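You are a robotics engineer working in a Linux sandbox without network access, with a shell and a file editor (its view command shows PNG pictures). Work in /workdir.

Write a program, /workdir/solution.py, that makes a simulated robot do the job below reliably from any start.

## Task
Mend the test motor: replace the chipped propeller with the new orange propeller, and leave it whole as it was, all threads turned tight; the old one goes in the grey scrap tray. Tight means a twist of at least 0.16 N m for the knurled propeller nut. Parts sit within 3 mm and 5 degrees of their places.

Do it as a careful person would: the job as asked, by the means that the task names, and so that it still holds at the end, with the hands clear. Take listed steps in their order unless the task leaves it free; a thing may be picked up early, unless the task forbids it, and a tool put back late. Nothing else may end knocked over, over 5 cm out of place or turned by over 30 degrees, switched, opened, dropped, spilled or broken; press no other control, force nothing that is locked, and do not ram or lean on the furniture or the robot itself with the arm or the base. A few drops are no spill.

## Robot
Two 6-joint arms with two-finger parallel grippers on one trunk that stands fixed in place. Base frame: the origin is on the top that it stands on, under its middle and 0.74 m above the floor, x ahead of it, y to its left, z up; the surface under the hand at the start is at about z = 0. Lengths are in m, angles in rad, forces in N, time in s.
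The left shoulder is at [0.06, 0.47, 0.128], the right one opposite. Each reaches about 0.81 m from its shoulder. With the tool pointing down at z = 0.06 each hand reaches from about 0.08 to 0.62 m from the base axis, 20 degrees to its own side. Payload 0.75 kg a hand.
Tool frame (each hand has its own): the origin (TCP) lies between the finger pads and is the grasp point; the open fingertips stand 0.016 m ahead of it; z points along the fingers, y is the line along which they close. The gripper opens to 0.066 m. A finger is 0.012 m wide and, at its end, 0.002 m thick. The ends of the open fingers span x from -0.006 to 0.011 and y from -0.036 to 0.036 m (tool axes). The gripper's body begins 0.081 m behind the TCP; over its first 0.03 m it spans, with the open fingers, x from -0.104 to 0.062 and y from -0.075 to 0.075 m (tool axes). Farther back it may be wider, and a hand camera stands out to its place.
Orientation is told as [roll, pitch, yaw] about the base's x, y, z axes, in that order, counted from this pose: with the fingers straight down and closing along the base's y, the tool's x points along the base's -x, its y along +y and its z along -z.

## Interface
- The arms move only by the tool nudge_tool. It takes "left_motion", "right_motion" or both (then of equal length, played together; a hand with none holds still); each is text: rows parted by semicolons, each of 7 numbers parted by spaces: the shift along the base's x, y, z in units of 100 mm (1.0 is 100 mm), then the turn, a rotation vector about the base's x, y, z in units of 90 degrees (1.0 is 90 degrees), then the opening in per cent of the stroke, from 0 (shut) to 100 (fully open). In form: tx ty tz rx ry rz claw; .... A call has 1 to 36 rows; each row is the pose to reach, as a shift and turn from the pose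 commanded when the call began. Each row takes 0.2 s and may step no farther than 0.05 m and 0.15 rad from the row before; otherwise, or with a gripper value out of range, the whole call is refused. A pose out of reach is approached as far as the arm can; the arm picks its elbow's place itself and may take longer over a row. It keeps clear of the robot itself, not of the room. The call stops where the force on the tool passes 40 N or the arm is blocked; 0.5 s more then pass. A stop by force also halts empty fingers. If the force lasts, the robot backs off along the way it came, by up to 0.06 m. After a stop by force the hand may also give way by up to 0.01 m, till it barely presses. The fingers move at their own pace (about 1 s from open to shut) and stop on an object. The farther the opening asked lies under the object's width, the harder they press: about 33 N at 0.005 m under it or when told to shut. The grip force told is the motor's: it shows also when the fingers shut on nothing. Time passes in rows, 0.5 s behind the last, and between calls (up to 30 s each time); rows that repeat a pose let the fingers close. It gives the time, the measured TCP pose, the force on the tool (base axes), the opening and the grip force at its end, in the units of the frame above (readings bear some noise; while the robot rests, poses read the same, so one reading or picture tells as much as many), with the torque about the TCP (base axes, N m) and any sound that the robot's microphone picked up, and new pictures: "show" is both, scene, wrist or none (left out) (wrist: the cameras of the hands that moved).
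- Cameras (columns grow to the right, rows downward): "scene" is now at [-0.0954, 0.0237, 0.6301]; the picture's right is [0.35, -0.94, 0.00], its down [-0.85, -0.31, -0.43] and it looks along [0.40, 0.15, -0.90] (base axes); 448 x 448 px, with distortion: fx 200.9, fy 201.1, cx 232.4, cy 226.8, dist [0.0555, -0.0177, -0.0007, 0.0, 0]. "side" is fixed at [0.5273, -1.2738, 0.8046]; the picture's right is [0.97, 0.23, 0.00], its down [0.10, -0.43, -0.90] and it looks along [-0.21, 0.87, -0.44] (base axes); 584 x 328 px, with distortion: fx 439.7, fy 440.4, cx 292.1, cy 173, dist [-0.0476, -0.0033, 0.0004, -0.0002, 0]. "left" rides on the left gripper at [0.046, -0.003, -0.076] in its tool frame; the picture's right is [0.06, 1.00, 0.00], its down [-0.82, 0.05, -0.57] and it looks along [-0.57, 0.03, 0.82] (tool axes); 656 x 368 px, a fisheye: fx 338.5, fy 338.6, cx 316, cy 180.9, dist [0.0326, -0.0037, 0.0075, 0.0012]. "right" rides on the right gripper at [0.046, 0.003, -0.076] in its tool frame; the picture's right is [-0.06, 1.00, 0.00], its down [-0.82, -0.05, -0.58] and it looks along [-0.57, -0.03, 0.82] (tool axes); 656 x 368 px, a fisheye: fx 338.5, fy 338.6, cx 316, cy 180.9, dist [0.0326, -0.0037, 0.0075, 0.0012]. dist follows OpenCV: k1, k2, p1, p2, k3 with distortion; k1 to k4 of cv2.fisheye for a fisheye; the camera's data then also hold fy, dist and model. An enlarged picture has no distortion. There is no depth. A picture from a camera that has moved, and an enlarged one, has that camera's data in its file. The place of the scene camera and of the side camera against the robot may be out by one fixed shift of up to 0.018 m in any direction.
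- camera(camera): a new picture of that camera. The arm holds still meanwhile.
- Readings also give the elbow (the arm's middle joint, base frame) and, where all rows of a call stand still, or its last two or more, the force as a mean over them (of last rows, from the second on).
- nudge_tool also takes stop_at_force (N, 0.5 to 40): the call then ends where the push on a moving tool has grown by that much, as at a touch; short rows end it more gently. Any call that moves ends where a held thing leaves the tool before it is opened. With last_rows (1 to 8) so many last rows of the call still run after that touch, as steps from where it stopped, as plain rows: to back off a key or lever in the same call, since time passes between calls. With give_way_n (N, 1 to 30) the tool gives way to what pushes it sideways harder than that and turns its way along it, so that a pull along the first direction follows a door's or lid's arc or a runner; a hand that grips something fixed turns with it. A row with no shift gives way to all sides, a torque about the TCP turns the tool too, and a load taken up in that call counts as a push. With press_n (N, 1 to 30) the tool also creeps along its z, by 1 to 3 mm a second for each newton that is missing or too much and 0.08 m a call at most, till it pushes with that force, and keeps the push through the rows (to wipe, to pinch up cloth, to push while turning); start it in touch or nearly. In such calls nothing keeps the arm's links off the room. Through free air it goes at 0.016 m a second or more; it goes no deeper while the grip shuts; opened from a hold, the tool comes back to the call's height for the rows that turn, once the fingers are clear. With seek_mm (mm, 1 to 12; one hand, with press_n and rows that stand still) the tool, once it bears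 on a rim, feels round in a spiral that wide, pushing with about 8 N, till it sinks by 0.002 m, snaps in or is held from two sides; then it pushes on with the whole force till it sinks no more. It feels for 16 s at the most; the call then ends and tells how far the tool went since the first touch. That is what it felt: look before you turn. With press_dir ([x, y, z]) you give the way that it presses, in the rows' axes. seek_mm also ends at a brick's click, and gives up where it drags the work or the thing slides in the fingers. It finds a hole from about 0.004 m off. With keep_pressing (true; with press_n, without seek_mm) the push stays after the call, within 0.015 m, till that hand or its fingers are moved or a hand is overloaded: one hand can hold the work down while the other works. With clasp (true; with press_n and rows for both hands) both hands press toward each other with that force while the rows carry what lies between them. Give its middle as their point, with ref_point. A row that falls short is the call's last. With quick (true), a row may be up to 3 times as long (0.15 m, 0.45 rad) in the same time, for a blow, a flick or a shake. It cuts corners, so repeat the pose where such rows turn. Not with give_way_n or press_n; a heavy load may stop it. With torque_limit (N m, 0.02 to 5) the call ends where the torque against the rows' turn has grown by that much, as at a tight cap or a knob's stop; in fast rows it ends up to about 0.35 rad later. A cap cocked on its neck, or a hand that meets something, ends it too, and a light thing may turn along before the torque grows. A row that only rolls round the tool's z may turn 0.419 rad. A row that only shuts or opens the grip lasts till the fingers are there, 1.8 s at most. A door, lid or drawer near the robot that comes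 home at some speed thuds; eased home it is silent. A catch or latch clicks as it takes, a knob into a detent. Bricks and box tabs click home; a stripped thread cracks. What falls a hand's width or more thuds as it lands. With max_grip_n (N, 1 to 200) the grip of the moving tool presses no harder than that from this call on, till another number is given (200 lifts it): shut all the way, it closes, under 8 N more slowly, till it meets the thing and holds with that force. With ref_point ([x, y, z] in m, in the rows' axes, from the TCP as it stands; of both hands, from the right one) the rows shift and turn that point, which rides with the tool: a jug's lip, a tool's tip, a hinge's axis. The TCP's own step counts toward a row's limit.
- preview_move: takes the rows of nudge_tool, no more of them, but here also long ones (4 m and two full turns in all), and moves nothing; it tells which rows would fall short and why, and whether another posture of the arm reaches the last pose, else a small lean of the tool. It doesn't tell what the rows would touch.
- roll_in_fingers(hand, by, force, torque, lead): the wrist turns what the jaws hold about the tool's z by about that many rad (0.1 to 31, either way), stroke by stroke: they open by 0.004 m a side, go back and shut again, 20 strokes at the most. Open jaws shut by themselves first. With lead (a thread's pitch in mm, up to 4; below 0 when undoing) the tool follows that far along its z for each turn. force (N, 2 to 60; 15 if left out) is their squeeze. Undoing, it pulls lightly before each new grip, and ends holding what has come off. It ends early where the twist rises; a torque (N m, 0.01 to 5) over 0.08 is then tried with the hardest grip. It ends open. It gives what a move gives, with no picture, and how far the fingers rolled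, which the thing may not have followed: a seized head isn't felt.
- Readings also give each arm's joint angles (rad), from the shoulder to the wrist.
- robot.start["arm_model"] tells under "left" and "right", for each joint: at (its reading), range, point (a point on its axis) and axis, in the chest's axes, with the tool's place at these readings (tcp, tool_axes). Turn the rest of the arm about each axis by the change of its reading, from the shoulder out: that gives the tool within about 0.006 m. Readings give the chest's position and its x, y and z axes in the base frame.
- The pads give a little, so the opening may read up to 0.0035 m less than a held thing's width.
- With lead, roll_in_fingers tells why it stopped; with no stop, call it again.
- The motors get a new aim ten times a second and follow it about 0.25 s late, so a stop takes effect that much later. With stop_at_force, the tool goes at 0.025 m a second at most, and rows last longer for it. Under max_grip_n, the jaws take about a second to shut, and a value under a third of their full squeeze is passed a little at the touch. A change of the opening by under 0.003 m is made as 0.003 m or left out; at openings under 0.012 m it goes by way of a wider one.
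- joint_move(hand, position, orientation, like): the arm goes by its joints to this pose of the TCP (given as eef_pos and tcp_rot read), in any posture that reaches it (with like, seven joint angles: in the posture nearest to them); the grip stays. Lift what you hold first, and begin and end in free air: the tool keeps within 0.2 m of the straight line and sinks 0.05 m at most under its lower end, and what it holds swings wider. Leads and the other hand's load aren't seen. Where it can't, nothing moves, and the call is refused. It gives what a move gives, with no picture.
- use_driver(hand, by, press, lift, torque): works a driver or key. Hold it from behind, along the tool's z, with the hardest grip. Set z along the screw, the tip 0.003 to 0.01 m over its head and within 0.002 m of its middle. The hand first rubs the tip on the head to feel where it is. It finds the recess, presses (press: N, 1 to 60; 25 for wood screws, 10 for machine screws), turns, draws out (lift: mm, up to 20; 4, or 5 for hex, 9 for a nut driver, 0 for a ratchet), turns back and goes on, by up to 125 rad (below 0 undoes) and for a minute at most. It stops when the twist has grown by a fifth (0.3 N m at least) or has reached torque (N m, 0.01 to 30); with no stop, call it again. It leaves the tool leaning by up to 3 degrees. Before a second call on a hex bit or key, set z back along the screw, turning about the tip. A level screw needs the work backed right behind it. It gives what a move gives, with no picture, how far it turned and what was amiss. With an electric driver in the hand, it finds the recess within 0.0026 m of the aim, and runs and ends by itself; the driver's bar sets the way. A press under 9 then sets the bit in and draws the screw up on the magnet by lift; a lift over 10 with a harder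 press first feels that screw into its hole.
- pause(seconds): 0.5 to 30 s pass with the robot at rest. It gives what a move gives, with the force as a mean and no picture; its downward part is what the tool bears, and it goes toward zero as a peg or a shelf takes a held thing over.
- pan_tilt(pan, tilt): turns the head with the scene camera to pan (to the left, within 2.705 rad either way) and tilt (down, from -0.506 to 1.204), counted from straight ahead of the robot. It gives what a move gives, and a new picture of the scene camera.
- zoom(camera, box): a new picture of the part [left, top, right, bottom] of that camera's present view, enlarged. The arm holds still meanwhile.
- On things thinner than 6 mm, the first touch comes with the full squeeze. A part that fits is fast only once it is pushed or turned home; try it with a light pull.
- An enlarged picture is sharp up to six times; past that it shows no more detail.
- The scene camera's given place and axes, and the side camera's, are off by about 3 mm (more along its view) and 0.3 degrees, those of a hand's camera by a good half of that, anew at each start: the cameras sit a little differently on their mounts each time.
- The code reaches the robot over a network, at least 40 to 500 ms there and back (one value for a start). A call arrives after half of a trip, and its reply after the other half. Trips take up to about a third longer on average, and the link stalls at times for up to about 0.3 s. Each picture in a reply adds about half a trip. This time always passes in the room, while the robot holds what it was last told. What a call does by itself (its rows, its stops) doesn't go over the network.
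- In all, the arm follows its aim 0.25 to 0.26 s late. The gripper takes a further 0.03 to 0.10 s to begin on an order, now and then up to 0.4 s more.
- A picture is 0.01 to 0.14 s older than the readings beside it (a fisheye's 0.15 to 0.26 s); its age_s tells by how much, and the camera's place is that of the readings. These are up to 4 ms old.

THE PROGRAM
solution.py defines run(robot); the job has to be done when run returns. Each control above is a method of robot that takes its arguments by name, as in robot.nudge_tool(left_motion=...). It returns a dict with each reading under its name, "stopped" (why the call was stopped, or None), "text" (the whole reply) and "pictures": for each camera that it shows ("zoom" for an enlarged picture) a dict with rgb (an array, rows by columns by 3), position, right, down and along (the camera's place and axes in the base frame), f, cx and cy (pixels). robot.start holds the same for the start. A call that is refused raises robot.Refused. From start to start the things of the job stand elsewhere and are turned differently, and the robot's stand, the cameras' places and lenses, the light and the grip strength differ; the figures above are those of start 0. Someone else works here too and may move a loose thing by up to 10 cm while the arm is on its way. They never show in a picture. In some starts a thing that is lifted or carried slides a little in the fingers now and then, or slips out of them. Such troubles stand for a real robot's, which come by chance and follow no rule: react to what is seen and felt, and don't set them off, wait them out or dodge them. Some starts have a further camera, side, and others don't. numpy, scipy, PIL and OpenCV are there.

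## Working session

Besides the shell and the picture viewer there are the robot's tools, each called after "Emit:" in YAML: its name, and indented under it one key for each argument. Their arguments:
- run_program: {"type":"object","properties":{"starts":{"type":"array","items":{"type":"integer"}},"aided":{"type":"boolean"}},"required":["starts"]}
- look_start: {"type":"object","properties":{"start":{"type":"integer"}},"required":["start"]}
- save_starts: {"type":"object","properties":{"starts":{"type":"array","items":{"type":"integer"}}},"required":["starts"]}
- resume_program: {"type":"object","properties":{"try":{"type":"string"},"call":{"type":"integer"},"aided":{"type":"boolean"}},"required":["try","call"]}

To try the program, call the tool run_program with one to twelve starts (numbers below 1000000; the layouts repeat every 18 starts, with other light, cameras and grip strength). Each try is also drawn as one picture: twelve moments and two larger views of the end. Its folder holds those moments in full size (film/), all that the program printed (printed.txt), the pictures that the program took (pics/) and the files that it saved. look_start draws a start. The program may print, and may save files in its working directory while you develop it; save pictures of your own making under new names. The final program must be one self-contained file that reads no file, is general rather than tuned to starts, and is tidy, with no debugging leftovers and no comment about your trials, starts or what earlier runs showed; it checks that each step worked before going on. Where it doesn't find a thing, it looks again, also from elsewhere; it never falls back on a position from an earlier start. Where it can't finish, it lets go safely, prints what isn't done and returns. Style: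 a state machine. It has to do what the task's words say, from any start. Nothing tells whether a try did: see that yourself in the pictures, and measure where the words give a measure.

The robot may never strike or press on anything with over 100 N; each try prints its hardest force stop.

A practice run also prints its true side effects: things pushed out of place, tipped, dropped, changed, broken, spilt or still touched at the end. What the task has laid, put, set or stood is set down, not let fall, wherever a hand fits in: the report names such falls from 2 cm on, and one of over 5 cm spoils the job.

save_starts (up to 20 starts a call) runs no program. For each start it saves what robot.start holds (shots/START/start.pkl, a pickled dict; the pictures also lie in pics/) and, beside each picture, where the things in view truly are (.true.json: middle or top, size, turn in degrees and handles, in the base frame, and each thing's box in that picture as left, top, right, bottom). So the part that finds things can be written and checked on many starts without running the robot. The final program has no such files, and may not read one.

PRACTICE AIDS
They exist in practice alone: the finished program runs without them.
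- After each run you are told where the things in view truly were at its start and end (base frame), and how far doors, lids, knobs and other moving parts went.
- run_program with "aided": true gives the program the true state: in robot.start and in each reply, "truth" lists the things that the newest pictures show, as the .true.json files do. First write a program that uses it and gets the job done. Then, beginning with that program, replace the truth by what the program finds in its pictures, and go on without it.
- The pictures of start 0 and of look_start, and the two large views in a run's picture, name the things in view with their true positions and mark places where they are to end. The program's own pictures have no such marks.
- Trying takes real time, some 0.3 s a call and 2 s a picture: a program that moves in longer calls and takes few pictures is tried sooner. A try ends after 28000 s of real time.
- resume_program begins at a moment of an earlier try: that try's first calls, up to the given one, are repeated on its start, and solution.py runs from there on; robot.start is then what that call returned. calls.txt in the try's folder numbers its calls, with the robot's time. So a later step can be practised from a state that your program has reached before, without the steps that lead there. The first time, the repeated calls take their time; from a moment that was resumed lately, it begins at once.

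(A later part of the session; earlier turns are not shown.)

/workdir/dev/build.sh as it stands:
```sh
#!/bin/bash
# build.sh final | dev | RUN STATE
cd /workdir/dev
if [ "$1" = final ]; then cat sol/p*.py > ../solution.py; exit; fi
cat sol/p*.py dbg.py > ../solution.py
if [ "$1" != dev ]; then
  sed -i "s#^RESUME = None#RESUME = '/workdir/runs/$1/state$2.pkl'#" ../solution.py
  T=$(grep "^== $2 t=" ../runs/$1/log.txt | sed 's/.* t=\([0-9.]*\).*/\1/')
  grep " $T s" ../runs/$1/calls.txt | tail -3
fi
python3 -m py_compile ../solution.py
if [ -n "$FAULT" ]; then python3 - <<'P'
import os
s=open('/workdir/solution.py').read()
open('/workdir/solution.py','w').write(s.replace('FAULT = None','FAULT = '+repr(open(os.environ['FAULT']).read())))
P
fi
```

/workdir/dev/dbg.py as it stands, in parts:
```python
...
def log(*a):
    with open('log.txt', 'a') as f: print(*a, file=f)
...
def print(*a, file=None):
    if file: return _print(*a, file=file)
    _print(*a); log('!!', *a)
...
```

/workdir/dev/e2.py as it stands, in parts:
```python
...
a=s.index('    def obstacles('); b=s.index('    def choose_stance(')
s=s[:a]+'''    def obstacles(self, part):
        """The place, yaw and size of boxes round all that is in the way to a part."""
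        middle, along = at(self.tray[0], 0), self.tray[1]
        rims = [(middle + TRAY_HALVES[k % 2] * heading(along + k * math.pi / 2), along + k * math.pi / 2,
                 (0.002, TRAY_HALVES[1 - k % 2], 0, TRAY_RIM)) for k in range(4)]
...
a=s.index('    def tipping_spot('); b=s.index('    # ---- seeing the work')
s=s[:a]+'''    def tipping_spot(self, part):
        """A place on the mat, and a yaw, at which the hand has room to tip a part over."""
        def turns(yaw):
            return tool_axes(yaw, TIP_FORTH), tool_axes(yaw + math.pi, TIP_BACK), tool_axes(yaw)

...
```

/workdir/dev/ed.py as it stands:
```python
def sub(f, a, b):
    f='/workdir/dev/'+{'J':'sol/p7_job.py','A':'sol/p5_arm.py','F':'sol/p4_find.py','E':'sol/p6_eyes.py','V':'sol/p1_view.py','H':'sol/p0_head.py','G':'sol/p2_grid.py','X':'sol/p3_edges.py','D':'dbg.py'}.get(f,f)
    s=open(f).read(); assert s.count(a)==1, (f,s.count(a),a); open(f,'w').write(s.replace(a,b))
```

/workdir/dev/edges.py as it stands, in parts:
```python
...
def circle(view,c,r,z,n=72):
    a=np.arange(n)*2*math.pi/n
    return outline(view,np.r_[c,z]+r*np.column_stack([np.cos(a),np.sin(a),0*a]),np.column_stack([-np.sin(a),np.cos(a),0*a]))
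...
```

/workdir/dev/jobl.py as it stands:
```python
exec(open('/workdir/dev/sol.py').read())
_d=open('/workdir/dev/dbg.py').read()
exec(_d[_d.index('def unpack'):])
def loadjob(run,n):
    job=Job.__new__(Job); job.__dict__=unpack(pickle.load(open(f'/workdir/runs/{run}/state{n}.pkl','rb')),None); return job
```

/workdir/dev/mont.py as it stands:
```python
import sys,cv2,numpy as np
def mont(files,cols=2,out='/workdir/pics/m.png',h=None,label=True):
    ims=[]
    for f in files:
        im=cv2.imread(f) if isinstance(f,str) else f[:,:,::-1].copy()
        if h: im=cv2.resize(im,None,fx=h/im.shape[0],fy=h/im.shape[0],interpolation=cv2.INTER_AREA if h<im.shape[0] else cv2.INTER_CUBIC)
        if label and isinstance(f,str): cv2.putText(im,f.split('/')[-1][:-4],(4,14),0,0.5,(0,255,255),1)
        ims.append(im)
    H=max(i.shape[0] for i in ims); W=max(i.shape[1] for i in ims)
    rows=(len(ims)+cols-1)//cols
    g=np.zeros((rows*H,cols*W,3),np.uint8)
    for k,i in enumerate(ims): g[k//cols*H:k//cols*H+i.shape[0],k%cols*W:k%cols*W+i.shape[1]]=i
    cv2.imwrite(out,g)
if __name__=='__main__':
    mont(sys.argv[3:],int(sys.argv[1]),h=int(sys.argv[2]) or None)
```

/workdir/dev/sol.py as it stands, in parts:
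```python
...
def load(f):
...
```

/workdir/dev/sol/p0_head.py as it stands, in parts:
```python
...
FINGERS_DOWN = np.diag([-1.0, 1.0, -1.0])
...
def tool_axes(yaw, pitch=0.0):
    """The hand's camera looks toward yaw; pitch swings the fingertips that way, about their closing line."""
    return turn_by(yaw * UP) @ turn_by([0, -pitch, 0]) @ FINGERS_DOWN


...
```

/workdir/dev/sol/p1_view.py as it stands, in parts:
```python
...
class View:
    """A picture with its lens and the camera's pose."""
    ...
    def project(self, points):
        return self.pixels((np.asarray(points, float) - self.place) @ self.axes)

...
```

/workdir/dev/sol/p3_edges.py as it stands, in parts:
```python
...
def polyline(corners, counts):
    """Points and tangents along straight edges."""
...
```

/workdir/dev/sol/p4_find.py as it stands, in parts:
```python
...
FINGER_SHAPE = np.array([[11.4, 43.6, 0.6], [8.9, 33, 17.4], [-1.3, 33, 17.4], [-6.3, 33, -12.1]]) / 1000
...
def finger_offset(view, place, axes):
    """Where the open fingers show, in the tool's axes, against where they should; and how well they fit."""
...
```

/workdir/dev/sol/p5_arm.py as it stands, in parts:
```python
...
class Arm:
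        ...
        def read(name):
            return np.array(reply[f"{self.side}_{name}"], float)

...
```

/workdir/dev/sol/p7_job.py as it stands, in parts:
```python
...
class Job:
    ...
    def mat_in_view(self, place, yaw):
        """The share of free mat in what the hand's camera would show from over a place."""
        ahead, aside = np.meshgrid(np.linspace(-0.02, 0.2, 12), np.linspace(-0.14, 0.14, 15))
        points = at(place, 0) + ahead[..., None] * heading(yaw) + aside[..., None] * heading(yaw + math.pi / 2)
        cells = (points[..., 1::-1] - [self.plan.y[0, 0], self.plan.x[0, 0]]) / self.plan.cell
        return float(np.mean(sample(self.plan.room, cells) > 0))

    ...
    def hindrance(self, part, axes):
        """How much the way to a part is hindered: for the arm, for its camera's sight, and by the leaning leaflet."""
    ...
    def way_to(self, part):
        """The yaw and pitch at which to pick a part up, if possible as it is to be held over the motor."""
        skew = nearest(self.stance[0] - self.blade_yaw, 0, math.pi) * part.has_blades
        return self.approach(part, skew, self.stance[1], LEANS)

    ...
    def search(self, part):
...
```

```bash
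cd /workdir/dev; sed -n 1,75p sol/p4_find.py; cat sol/p3_edges.py; grep -h 'stance' ../runs/0[5-7]*/log.txt | sed 's/.*mount \[\(.*\)\] \([0-9.]*\) mat.*/\2 \1/' | sort -u | sort -n | head -30; ls ../runs/074_start725/pics | head -20 | tr '\n' ' '
```

```text
# ---------------------------------------------------------------- finding things

PLATE_HALF, PLATE_TOP = 0.0635, 0.012
BLADE_HEIGHT, SHAFT_TIP, TIP_RADIUS = 0.083, 0.122, 0.00295
TRAY_HALVES, TRAY_RIM, TRAY_FLOOR = (0.134, 0.0415), 0.022, 0.004
SPINNER_SHAPE = np.array([[0, 19.9], [8, 19.6], [16, 19.3], [22, 17.3], [28, 15.2], [33, 13.9], [38, 11.5],
                          [42, 8.8], [45, 6.0], [47, 3.2], [48, 0]]) / 1000
BLADE_SHAPE = np.array([[20, 6.6], [40, 10.5], [55, 11.5], [70, 11.1], [90, 9.2], [105, 6.5]]) / 1000
FINGER_SHAPE = np.array([[11.4, 43.6, 0.6], [8.9, 33, 17.4], [-1.3, 33, 17.4], [-6.3, 33, -12.1]]) / 1000


def orangeness(rgb):
    r, g, b = cv2.split(cv2.GaussianBlur(rgb.astype(np.float32), (0, 0), 0.7) + 4)
    return np.clip((r / g - 1.42) / 0.2, 0, 1) * (g > 1.1 * b) * (r > 60)


def redness(rgb):
    r, g, b = cv2.split(cv2.GaussianBlur(rgb.astype(np.float32), (0, 0), 0.7) + 4)
    return ((r > 2 * g) & (g < 1.25 * b) & (r > 60)).astype(np.float32)


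def greyness(rgb):
    r, g, b = cv2.split(cv2.GaussianBlur(rgb.astype(np.float32), (0, 0), 1.0) + 4)
    return ((r > 0.85 * g) & (r < 1.55 * b)).astype(np.float32)


def tint_round(view, bore, radius):
    """Green over red and blue over green on the face round a bore."""
    r, g, b = np.median(sample(view.rgb, view.project(circles(bore, [radius])[0])[None])[0], 0) + 4.0
    return np.array([g / r, b / g])


def is_black(rgb):
    return (cv2.GaussianBlur(rgb, (0, 0), 1.0).max(2) < 85) & ~is_green(rgb)


def finger_offset(view, place, axes):
    """Where the open fingers show, in the tool's axes, against where they should; and how well they fit."""
    def model(x):
        sides = []
        for side in (1, -1):
            points, tangents = polyline(FINGER_SHAPE * [1, side, 1], (25, 25, 35))
            sides.append(view.outline(place + (points + x) @ axes.T, -side * tangents @ axes.T))
        return tuple(np.vstack(part) for part in zip(*sides))

    return fit_edges(view, model, [0.003] * 3, (12, 6, 3, 2), rising=True)


def find_rectangle(view, guess, span, halves, yaws, cell, solid=False):
    """The best level, grey rectangle near a guess: its middle, its yaw and the share of its edges that shows.

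    Of a solid one, the lower edges that face the camera count as well.
    """
    def edges(middle, yaw):
        points, tangents = rectangle(middle, yaw, *halves)
        facing = (np.cross(tangents, UP) * (view.place - points)).sum(1) > 0.15 * view.place[2]
        lower = facing & solid
        return np.vstack([points, points[lower] * [1, 1, 0]]), np.vstack([tangents, tangents[lower]])

    plan = Plan(view, guess, span + math.hypot(*halves) + 0.02, cell)
    field, grey, found = edge_field(view, plan), plan.draw(greyness(view.rgb)), []
    for yaw in yaws:
        inside = np.vstack([rectangle(np.zeros(3), yaw, halves[0] - k, halves[1] - k)[0] for k in (0.008, 0.02)])
        points, tangents = edges(guess, yaw)
        score = votes(field, cell, view.along_ray(points, guess[2]) - guess, tangents)
        score = score + 0.3 * mean_over(grey, cell, inside)
        found.append((*plan.best(np.where(plan.distance(guess) <= span, score, -1)), yaw))
    middle, _, yaw = max(found, key=lambda entry: entry[1])
    points, tangents = edges(middle, yaw)

    def model(x):
        turn = turn_by(x[2] * UP).T
        return view.outline((points - middle) @ turn + middle + at(x, 0), tangents @ turn)

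    x, share = fit_edges(view, model, [0.005, 0.005, 0.05], (5, 3, 2))
# ---------------------------------------------------------------- edges and shapes

def peak_offset(before, peak, after):
    return 0.5 * (before - after) / np.minimum(before - 2 * peak + after, -1e-12)


def fit_edges(view, model, prior, reaches, rising=False):
    """Fit the unknowns of model, which gives pixels and normals, to the picture's edges.

    Gives the unknowns and the share of the outline that lies on an edge.
    """
    image, x, share = cv2.GaussianBlur(view.tone, (0, 0), 0.8), np.zeros(len(prior)), 0.0
    for reach in reaches:
        pixels, normals = model(x)
        steps = np.arange(-reach - 1, reach + 1.01, 0.5)
        across = sample(image, pixels[:, None] + steps[None, :, None] * normals[:, None])
        steps, rise = steps[2:-2], across[:, 4:] - across[:, :-4]
        rise = rise.mean(2) if rising else np.linalg.norm(rise, axis=2)
        k = np.clip((rise * np.exp(-0.5 * (steps / reach / 1.2) ** 2)).argmax(1), 1, len(steps) - 2)
        before, peak, after = (rise[np.arange(len(k)), k + j] for j in (-1, 0, 1))
        good = (peak > 4) & (peak >= before) & (peak >= after) & view.shows(pixels, reach)
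        if good.sum() < 8:
            return x, 0.0
        edge = pixels + (steps[k] + 0.5 * peak_offset(before, peak, after))[:, None] * normals
        x, left = robust_fit(lambda x: ((model(x)[0] - edge) * normals).sum(1)[good], max(0.7, reach / 4), prior, x)
        share = float(np.sum(np.abs(left) < max(1.2, reach / 3)) / len(good))
    return x, share


def polyline(corners, counts):
    """Points and tangents along straight edges."""
    points, tangents = [], []
    for a, b, count in zip(corners, corners[1:], counts):
        points.append(a + np.linspace(0.08, 0.92, count)[:, None] * (b - a))
        tangents.append(np.tile(unit(b - a), (count, 1)))
    return np.vstack(points), np.vstack(tangents)


def rectangle(centre, yaw, half_length, half_width):
    along, across = heading(yaw) * half_length, heading(yaw + math.pi / 2) * half_width
    corners = [centre + i * along + j * across for i, j in ((1, 1), (-1, 1), (-1, -1), (1, -1), (1, 1))]
    return polyline(corners, [round(half / 0.0015) for half in (half_length, half_width) * 2])


def circles(centre, radii, count=72):
    angles = np.arange(count) * 2 * math.pi / count
    spokes = np.column_stack([np.cos(angles), np.sin(angles), 0 * angles])
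    return np.vstack([centre + r * spokes for r in radii]), np.tile(np.cross(UP, spokes), (len(radii), 1))


def edge_field(view, plan):
    """Edge directions from above, as vectors of the doubled angle whose length levels off at one."""
    image = cv2.GaussianBlur(plan.draw(view.tone), (0, 0), 1.3)
    gx, gy = (cv2.Sobel(image, cv2.CV_32F, j, i, scale=1.3 / 8) for i, j in ((1, 0), (0, 1)))
    strength = ((gx * gx + gy * gy).sum(2) + 4) / (plan.seen + np.float32(1e-9))
    return (gx * gx - gy * gy).sum(2) / strength, (2 * gx * gy).sum(2) / strength


def mean_over(layer, cell, points, weights=1.0):
    """For each place of a plan, the weighted mean of a layer over points laid round that place."""
    half = int(np.abs(points[:, :2]).max() / cell) + 3
    kernel = np.zeros((2 * half + 1,) * 2, np.float32)
    np.add.at(kernel, tuple((np.round(points[:, :2] / cell).astype(int) + half).T), weights / len(points))
    return cv2.filter2D(np.float32(layer), -1, cv2.GaussianBlur(kernel, (0, 0), 0.6), borderType=cv2.BORDER_CONSTANT)


def votes(field, cell, points, tangents):
    """For each place of a plan, how well an outline round it follows the edges (up to one)."""
    x, y = tangents[:, 0], tangents[:, 1]
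    return mean_over(field[0], cell, points, y * y - x * x) + mean_over(field[1], cell, points, -2 * x * y)


0.47 -0.3  0.1  7.2
0.48 -0.5  0.3  7.7
0.53  1.   0.2 -2.4
0.54 -0.5  0.3  7.6
0.58  1.1  0.1 -2.9
0.72 -0.4  1.3  0.2
0.72 -1.1 -0.9  3.9
0.74 -1.7  1.9  2.7
0.76  1.9  1.  -1.5
0.76 -0.3  1.3 -0.1
0.76 -0.9 -0.7  3.2
0.76 -2.6 -1.   2.8
0.77 -0.2 -1.3  0.7
0.78 -0.9 -1.4  0.3
0.78 -1.1 -0.1 -0.7
0.78 -1.2  0.   2.8
0.78 -1.7 -0.3  1.2
0.79  0.6  1.1 -0.5
0.79  2.9  0.5 -0.7
0.79 -0.2  0.6  1.4
0.79 -1.1 -0.9  3.5
0.8  0.5 -0.1  0.2
0.8 -1.4  0.8  0.6
0.81  0.5 -0.3 -0.2
0.81 -2.6 -1.   2.8
0.81 0.7 0.7 0.2
0.81 1.1 0.1 0.7
0.81 1.4 0.3 0.5
0.82  0.9 -0.7  0.7
0.82 -1.1  0.  -1. 
000_left.json 000_left.png 000_right.json 000_right.png 000_scene.json 000_scene.png 000_side.json 000_side.png 008_scene.json 008_scene.png 009_zoom.json 009_zoom.png 013_left.json 013_left.png 018_left.json 018_left.png 019_left.json 019_left.png 044_left.json 044_left.png 
```

```bash
cd /workdir/dev; cat sol.py; cat off.py | head -40; cat ../runs/074_start725/pics/000_left.json | head -c 900; sed -n 1,14p ../runs/074_start725/log.txt | cut -c1-150; head -22 ../runs/074_start725/calls.txt | tr '\n' ';'
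```

```text
import glob,sys,json,pickle
for _f in sorted(glob.glob('/workdir/dev/sol/p*.py')): exec(open(_f).read())
from mont import mont
np.set_printoptions(precision=4, suppress=True, linewidth=200)
import zlib,os
def load(f):
    d=json.load(open(f[:-4]+'.json')); d['rgb']=cv2.imread(f)[:,:,::-1].copy(); v=View(d); v.t=None
    p=os.path.dirname(f)+'/../poses.txt'
    if os.path.exists(p):
        c=str(zlib.crc32(v.rgb.tobytes()))
        for l in open(p):
            w=l.split()
            if w[0]==c: x=np.array(w[1:],float); v.t,v.place,v.axes=x[0],x[1:4],x[4:].reshape(3,3)
    return v
exec(open('/workdir/dev/base.py').read()); exec(open('/workdir/dev/cam.py').read())
import json,glob,sys
from mont import mont
def load(f):
    d=json.load(open(f[:-4]+'.json')); d['rgb']=cv2.imread(f)[:,:,::-1].copy(); return View(d)
exec(open('/workdir/dev/grid.py').read())
exec(open('/workdir/dev/edges.py').read())
exec(open('/workdir/dev/ring.py').read())
{"position": [0.2662, 0.1654, 0.3232], "right": [-0.0586, 0.9982, 0.0103], "down": [0.8213, 0.0423, 0.5689], "along": [0.5675, 0.0418, -0.8223], "f": 338.5, "cx": 316.0, "cy": 180.9, "fy": 338.6, "dist": [0.0326, -0.0037, 0.0075, 0.0012], "model": "fisheye", "age_s": 0.186}== 1 t=0.0 SURVEY  
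    grip 7.3 66.0 66.1 tcp [311.5 168.9 248. ] F [-0.7  1.9 -3.5]
    plate [375.9  54.6] 8.1 0.71
    plate [402.8  43. ] 8.3 0.67
    blades 98.2 0.9
    stance [101.1   0. ] mount [-0.3  0.1  7.2] 0.47 mat [ 172. -178.  517.  368.]
    creep [ 0.2 -0.5  0. ]
    look 19.2 True [15.1 -6.   6.9] [ 2.5 -1.7  0.3] tcp [400.8  19.9 207.2]
    plate [404.6  43.2] 8.4 0.68
    lock [8.4]
    stance [104.1   0. ] mount [-0.3  0.1  7.2] 0.47 mat [ 175. -178.  520.  368.]
    blades -1.8 1.0
    trayshare 0.65
    tray [ 210.4 -122.9   22. ] 6.6
1 1.2 s pause;2 5.2 s nudge_tool;3 6.1 s joint_move;4 7.3 s nudge_tool;5 10.2 s nudge_tool;6 11.8 s pan_tilt;7 12.1 s zoom;8 18.0 s nudge_tool;9 19.2 s pause;10 19.4 s camera;11 24.4 s nudge_tool;12 25.7 s nudge_tool;13 27.0 s pause;14 27.2 s camera;15 27.8 s camera;16 29.1 s nudge_tool;17 30.1 s nudge_tool;18 31.0 s nudge_tool;19 32.0 s nudge_tool;20 32.9 s nudge_tool;21 33.9 s nudge_tool;22 34.8 s nudge_tool;
```

```bash
cd /workdir/dev; cat > t_mount.py <<'P'
exec(open('sol.py').read())
for s in range(0,18,3):
    st=pickle.load(open(f'/workdir/shots/{s}/start.pkl','rb'))
    ax=Rotation.from_euler('xyz',st['left_tcp_rot']).as_matrix()@FINGERS_DOWN; v=View(st['pictures']['left'])
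    print(s, ax.T@(v.place-st['left_eef_pos']), (ax.T@v.axes).ravel())
P
python3 t_mount.py; ls -d ../runs/*/pics/000_left.png | wc -l
```

```text
0 [ 0.0471 -0.0033 -0.0751] [ 0.0588 -0.8167 -0.5741  0.9983  0.0478  0.0342 -0.0005 -0.5751  0.8181]
3 [ 0.0464 -0.0023 -0.0749] [ 0.0604 -0.8175 -0.5728  0.9982  0.0491  0.0353 -0.0007 -0.5738  0.819 ]
6 [ 0.0471 -0.0025 -0.075 ] [ 0.0613 -0.8169 -0.5736  0.9981  0.05    0.0354 -0.0002 -0.5747  0.8184]
9 [ 0.0469 -0.0031 -0.0749] [ 0.0603 -0.8183 -0.5716  0.9982  0.0493  0.0348 -0.0003 -0.5726  0.8198]
12 [ 0.0459 -0.0021 -0.0749] [ 0.0587 -0.817  -0.5737  0.9983  0.048   0.0337 -0.     -0.5747  0.8184]
15 [ 0.047  -0.0036 -0.075 ] [ 0.0597 -0.8166 -0.5741  0.9982  0.0479  0.0356 -0.0015 -0.5752  0.818 ]
250
```

```bash
cd /workdir/dev; cat > t_mount.py <<'P'
exec(open('sol.py').read())
import re,time
M=np.array([0.0466,-0.0028,-0.075]); A=Rotation.from_matrix(np.array([0.06,-0.8172,-0.5733,0.9982,0.0487,0.0348,-0.0005,-0.5743,0.8186]).reshape(3,3)).as_matrix()
def raw(f):
    d=json.load(open(f[:-4]+'.json')); d['rgb']=cv2.imread(f)[:,:,::-1].copy(); v=View(d)
    axes=v.axes@A.T; return v,v.place-axes@M,axes
def multi(v,p,a,starts):
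    out=[]
    for s in starts:
        x,sh=finger_offset(v,p+a@s,a); out.append((sh,x+s))
    return out
if __name__=='__main__':
  seen=set()
  for f in sorted(glob.glob('/workdir/runs/*/pics/000_left.png')):
    st=int(re.search(r'start(\d+)',f)[1])
    if st in seen or not os.path.exists(f[:-4]+'.json'): continue
    seen.add(st); v,p,a=raw(f); t=time.time()
    out=multi(v,p,a,[np.array(s)/1000 for s in ([0,0,0],[0,0,4],[0,0,-4],[3,0,0],[-3,0,0])])
    b=max(out,key=lambda o:o[0])
    if out[0][0]<0.7 or np.linalg.norm(b[1]-out[0][1])>0.001: print(f.split('/')[3], ' | '.join('%.2f %s'%(sh,np.round(-x*1000,1)) for sh,x in out), '%.2f'%(time.time()-t))
  print(len(seen))
P
python3 t_mount.py
```

```text
065_start403 0.58 [ 0.2  0.1 -2.5] | 0.65 [ 0.  -0.1 -3.1] | 0.59 [ 0.3  0.1 -2.5] | 0.69 [ 0.  0. -3.] | 0.61 [ 0.2  0.1 -2.5] 0.19
073_start611 0.65 [-0.7  1.2 -0.1] | 0.68 [-0.7  1.2 -0.1] | 0.67 [-0.7  1.2 -0.1] | 0.66 [-0.7  1.2 -0.1] | 0.65 [-0.7  1.2 -0.1] 0.19
166
```

```bash
cd /workdir/dev; cat > t_mount2.py <<'P'
__name__='x'; exec(open('t_mount.py').read())
run=sys.argv[1]; ims=[]
for f in sorted(glob.glob(f'/workdir/runs/{run}/pics/*_left.png'))[:int(sys.argv[2])]:
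    v,p,a=raw(f)
    out=multi(v,p,a,[np.array(s)/1000 for s in ([0,0,0],[0,0,4],[0,0,-4],[3,0,0],[-3,0,0])])
    print(f.split('/')[-1], ' | '.join('%.2f %s'%(sh,np.round(-x*1000,1)) for sh,x in out))
    im=np.ascontiguousarray(v.rgb)
    for side in (1,-1):
        pts,_=polyline(FINGER_SHAPE*[1,side,1],(25,25,35))
        for q in v.project(p+(pts+out[0][1])@a.T): cv2.circle(im,(int(q[0]),int(q[1])),1,(255,0,0),-1)
    ims.append(im)
cv2.imwrite('tmp_m.png',np.vstack([np.hstack(ims[:2]),np.hstack(ims[2:4])])[:,:,::-1])
P
python3 t_mount2.py 074_start725 6
```

```text
000_left.png 0.90 [ 2.1  2.6 -0.5] | 0.89 [ 2.2  2.6 -0.5] | 0.46 [-1.4  0.   8.2] | 0.24 [-3.9 -0.  -6. ] | 0.85 [ 2.2  2.6 -0.5]
013_left.png 0.85 [ 2.1  2.6 -0.6] | 0.87 [ 2.1  2.6 -0.6] | 0.46 [-1.5  0.   8.1] | 0.26 [-3.2 -0.  -1.8] | 0.85 [ 2.1  2.6 -0.6]
018_left.png 0.88 [ 2.1  2.6 -0.6] | 0.90 [ 2.1  2.6 -0.6] | 0.48 [-1.5 -0.   8. ] | 0.21 [-3.5 -0.  -3.8] | 0.92 [ 2.1  2.6 -0.6]
019_left.png 0.93 [ 2.2  2.6 -0.6] | 0.92 [ 2.2  2.6 -0.6] | 0.52 [-1.5 -0.   8. ] | 0.24 [-2.8 -0.  -0. ] | 0.92 [ 2.2  2.6 -0.6]
044_left.png 0.07 [-1.   0.4 -1.4] | 0.05 [ 0.1  1.4 -3.2] | 0.06 [-2.3 -0.8  4.2] | 0.05 [-2.7 -1.5  2.9] | 0.15 [ 5.  -2.3  0.4]
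048_left.png 0.00 [ 1.  -2.9 -2.9] | 0.00 [ 0.4 -0.4 -3.9] | 0.04 [ 1.  -2.   4.3] | 0.00 [-2.9  0.8 -0.2] | 0.16 [ 4.9 -2.6  0.5]
```

View /workdir/dev/tmp_m.png

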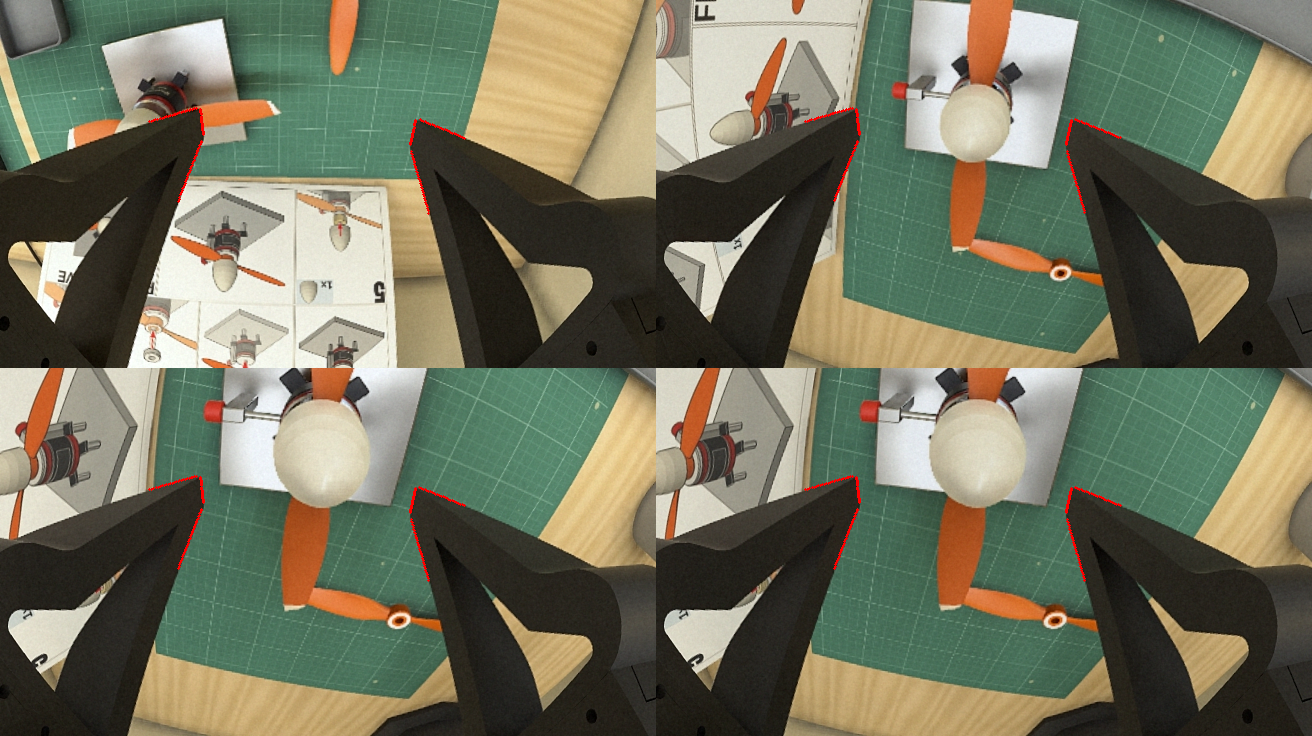

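```bash
cd /workdir/dev; cat > t_mount3.py <<'P'
__name__='x'; exec(open('t_mount.py').read())
rng=np.random.default_rng(int(sys.argv[1])); seen=set(); res=[]; refs=[]
S7=0.003*np.vstack([np.zeros(3),np.eye(3),-np.eye(3)])
for f in sorted(glob.glob('/workdir/runs/*/pics/000_left.png')):
    st=int(re.search(r'start(\d+)',f)[1])
    if st in seen or not os.path.exists(f[:-4]+'.json'): continue
    seen.add(st)
    if len(seen)%2!=int(sys.argv[1])%2: continue
    v,p,a=raw(f); ref=max(multi(v,p,a,S7),key=lambda o:o[0])[1]; refs.append(ref)
    for k in range(3):
        d=rng.normal(0,1,3)*[0.0025,0.002,0.003]
        out=multi(v,p+a@(ref-d),a,S7); b=max(out,key=lambda o:o[0])
        res.append((np.linalg.norm(out[0][1]-d)*1000,np.linalg.norm(b[1]-d)*1000,b[0]))
        if res[-1][1]>1: print(st,np.round(d*1000,1),np.round(res[-1],2))
res=np.array(res); print(len(res),'single bad',(res[:,0]>1).sum(),'multi bad',(res[:,1]>1).sum(),'ref sd',np.std(refs,0)*1000,'max',np.abs(refs).max(0)*1000,'mean',np.mean(refs,0)*1000)
P
sed -i 's/^import re,time/import re,time,os/' t_mount.py; python3 t_mount3.py 0 & python3 t_mount3.py 1; wait
```

```text
148 [-3.6  4.2 -4. ] [5.41 8.43 0.45]
301 [-0.6 -7.8  1.4] [7.07 7.04 0.34]
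249 single bad 29 multi bad 2 ref sd [1.4554 0.8824 1.8581] max [5.1813 2.5789 6.1872] mean [ 0.4338 -0.3271 -0.269 ]
45 [-6.8 -3.8 -0.5] [7.25 6.68 0.19]
704 [-8.9 -4.  -1.6] [10.69 10.58  0.21]
704 [-5.8  4.  -3.3] [11.18 15.05  0.29]
249 single bad 26 multi bad 3 ref sd [1.4462 0.9698 1.6141] max [4.2705 2.1537 4.9811] mean [ 0.4005 -0.2188 -0.3605]
```

```bash
cd /workdir/dev; python3 - <<'P'
from ed import sub
sub('E', """            offset, share = finger_offset(view, place, axes)
            if share > self.mount_fit:
                self.mount, self.mount_fit = self.told_mount - offset, share
""", """            for guess in 0.003 * np.vstack([np.zeros(3), np.eye(3), -np.eye(3)]):
                offset, share = finger_offset(view, place + axes @ guess, axes)
                if share > self.mount_fit:
                    self.mount, self.mount_fit = self.told_mount - guess - offset, share
""")
P
cat > t_same.py <<'P'
exec(open('jobl.py').read())
import re
for f in sorted(glob.glob('/workdir/runs/074_*/log.txt')):
    L=open(f).read(); run=f.split('/')[3]; out=[]
    for name in ('washer','spinner'):
        m=re.search(r'SET_ASIDE '+name+r'.*\n\s+approach \[[^\]]*\] \[\s*(\S+)\s+(\S+)\s*\]',L); laid=math.radians(float(m[1]))
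        n=int(re.search(r'== (\d+) t=\S+ PICK_UP '+name,L)[1]); job=loadjob(run,n); part=getattr(job,name)
        y,p=job.way_to(part)
        c=lambda y:job.hindrance(part,tool_axes(y,job.stance[1]))-job.mat_in_view(part.place,y)
        out.append('%s laid %4.0f now %4.0f dcost %.2f'%(name,math.degrees(laid),math.degrees(y),c(laid)-c(y)))
    print(run,*out)
P
python3 t_same.py
```

```text
074_start702 washer laid  236 now  236 dcost 0.00 spinner laid   34 now   34 dcost -0.01
074_start703 washer laid  191 now  180 dcost 0.01 spinner laid  248 now  247 dcost 0.00
074_start704 washer laid  214 now  214 dcost -0.00 spinner laid   34 now   34 dcost 0.00
074_start705 washer laid  259 now  259 dcost -0.00 spinner laid  169 now  169 dcost -0.01
074_start706 washer laid   56 now   68 dcost 0.01 spinner laid   68 now   68 dcost 0.00
074_start707 washer laid  169 now  169 dcost 0.01 spinner laid   68 now   68 dcost 0.00
074_start720 washer laid  225 now  214 dcost 0.03 spinner laid   34 now   34 dcost 0.00
074_start721 washer laid  259 now  259 dcost -0.00 spinner laid  248 now  247 dcost 0.00
074_start722 washer laid  214 now  191 dcost -0.00 spinner laid   34 now   34 dcost -0.00
074_start723 washer laid  259 now  259 dcost -0.01 spinner laid  112 now  169 dcost 0.04
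074_start724 washer laid  191 now  191 dcost -0.00 spinner laid   68 now   68 dcost 0.00
074_start725 washer laid  191 now  191 dcost -0.00 spinner laid   68 now   79 dcost 0.08
```

```bash
cd /workdir/dev; grep '^==\|!!' ../runs/074_start720/log.txt | sed 's/\[whitecon[^]]*\] [-0-9]* [0-9]*\]//; s/\[chipppro[^]]*\] [-0-9]* [0-9]*\]//' | cut -c1-150 | sed -n 9,24p; awk '/PUT_ON new/{c++} c==1' ../runs/074_start720/log.txt | grep -v 'slide\|find \|creep\|recog' | cut -c1-150 | head -24
```

```text
== 9 t=339.3 TAKE_OFF chipped propeller [motorsta [325.  84.  61.] -130 0] [orangpro [293. 359.   6.] -160 0]   [thickwas [314. 269.   4.] -135 0] [kn
== 10 t=369.1 SCRAP chipped propeller [motorsta [325.  84.  61.] -130 0] [orangpro [293. 359.   6.] -160 0]   [thickwas [314. 269.   4.] -135 0] [knur
== 11 t=400.1 PICK_UP new propeller [motorsta [325.  84.  61.] -130 0] [orangpro [293. 359.   6.] -160 0]   [thickwas [314. 269.   4.] -135 0] [knurln
!! PICK_UP (new propeller): it is not where it was
== 12 t=424.6 SEARCH new propeller [motorsta [325.  84.  61.] -130 0] [orangpro [385. 381.   6.] -159 0]   [thickwas [314. 269.   4.] -135 0] [knurlnu
== 13 t=444.1 PICK_UP new propeller [motorsta [325.  84.  61.] -130 0] [orangpro [385. 381.   6.] -159 0]   [thickwas [314. 269.   4.] -135 0] [knurln
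== 14 t=469.0 PUT_ON new propeller [motorsta [325.  84.  61.] -130 0] [orangpro [382. 380. 169.] -153 1]   [thickwas [314. 269.   4.] -135 0] [knurlnu
== 15 t=511.1 PICK_UP washer [motorsta [325.  84.  61.] -130 0] [orangpro [325.  84.  83.] -126 0]   [thickwas [314. 269.   4.] -135 0] [knurlnut [383
== 16 t=540.9 PUT_ON washer [motorsta [325.  84.  61.] -130 0] [orangpro [325.  84.  83.] -126 0]   [thickwas [312. 267. 170.] -135 1] [knurlnut [383.
!! The new propeller is not straight, so it has to come off again.
== 17 t=585.8 TAKE_OFF washer [motorsta [325.  84.  61.] -130 0] [orangpro [325.  84.  83.] -126 0]   [thickwas [325.  84.  93.] -115 0] [knurlnut [38
== 18 t=605.9 SET_ASIDE washer [motorsta [325.  84.  61.] -130 0] [orangpro [325.  84.  83.] -126 0]   [thickwas [327.  83. 134.] -115 0] [knurlnut [3
== 19 t=627.2 TAKE_OFF new propeller [motorsta [325.  84.  61.] -130 0] [orangpro [325.  84.  83.] -126 0]   [thickwas [315. 269.   4.] -120 0] [knurl
== 20 t=654.9 PUT_ON new propeller [motorsta [325.  84.  61.] -130 0] [orangpro [325.  80. 133.] -127 0]   [thickwas [315. 269.   4.] -120 0] [knurlnu
== 21 t=707.7 PICK_UP washer [motorsta [325.  84.  61.] -130 0] [orangpro [325.  84.  83.] -128 0]   [thickwas [315. 269.   4.] -120 0] [knurlnut [383
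== 22 t=736.3 PUT_ON washer [motorsta [325.  84.  61.] -130 0] [orangpro [325.  84.  83.] -128 0]   [thickwas [312. 262. 167.] -123 1] [knurlnut [383.
== 14 t=469.0 PUT_ON new propeller [motorsta [325.  84.  61.] -130 0] [orangpro [382. 380. 169.] -153 1] [whitecon [251. 227.  24.] 33 0] [chipppro [ 
    settle 473.5 [-2.4  0.1  0.8]
    look 475.1 True [15.8  1.3 -0.2] [-0.2  3.4  3.8] tcp [300.   96.6 183.2]
    blades 55.4 0.5
    tilt [0.  0.  0.1] -0.1
    hold True [2.9 1.2 9.9] -7.1
    tip [342.2  78.5] d [0.2 0.2] 0.94
    settle 480.6 [0.1 0.1 0.1]
    look 481.9 True [16.3  1.7 -0.3] [-0.4  3.4  4. ] tcp [339.5  77.7 153. ]
    blades 55.6 0.5
    tilt [-0.  -0.1 -0.2] 0.5
    hold True [2.6 1.3 9.9] -4.7
    settle 486.4 [0.2 0.1 0.9]
    grip 506.2 41.0 40.6 tcp [339.   77.4  99.5] F [-3.7  4.8 -1.3]
    grip 507.5 47.0 46.7 tcp [339.5  77.6  99.7] F [-2.6  3.3 -2.5]
    settle 509.8 [-1.3  0.1 -1.4]
    look 511.1 True [16.3  1.4 -0.1] [-0.5  3.5  3.8] tcp [341.8  75.9 168. ]
    plate [341.6  78.3] 50.5 0.46
    blades 53.0 0.5
== 15 t=511.1 PICK_UP washer [motorsta [325.  84.  61.] -130 0] [orangpro [325.  84.  83.] -126 0] [whitecon [251. 227.  24.] 33 0] [chipppro [ 209. -
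    approach [330.5 263.8   0. ] [213.8   0. ]
    approach [330.5 263.8   0. ] [213.8   0. ]
    look 520.3 True [13.8 -1.8  0.3] [-2.1  2.9  4.7] tcp [355.3 278.5 149.3]
    blades 156.2 0.02
```

```bash
cd /workdir/dev; ./build.sh dev
```

```text
(no output)
```

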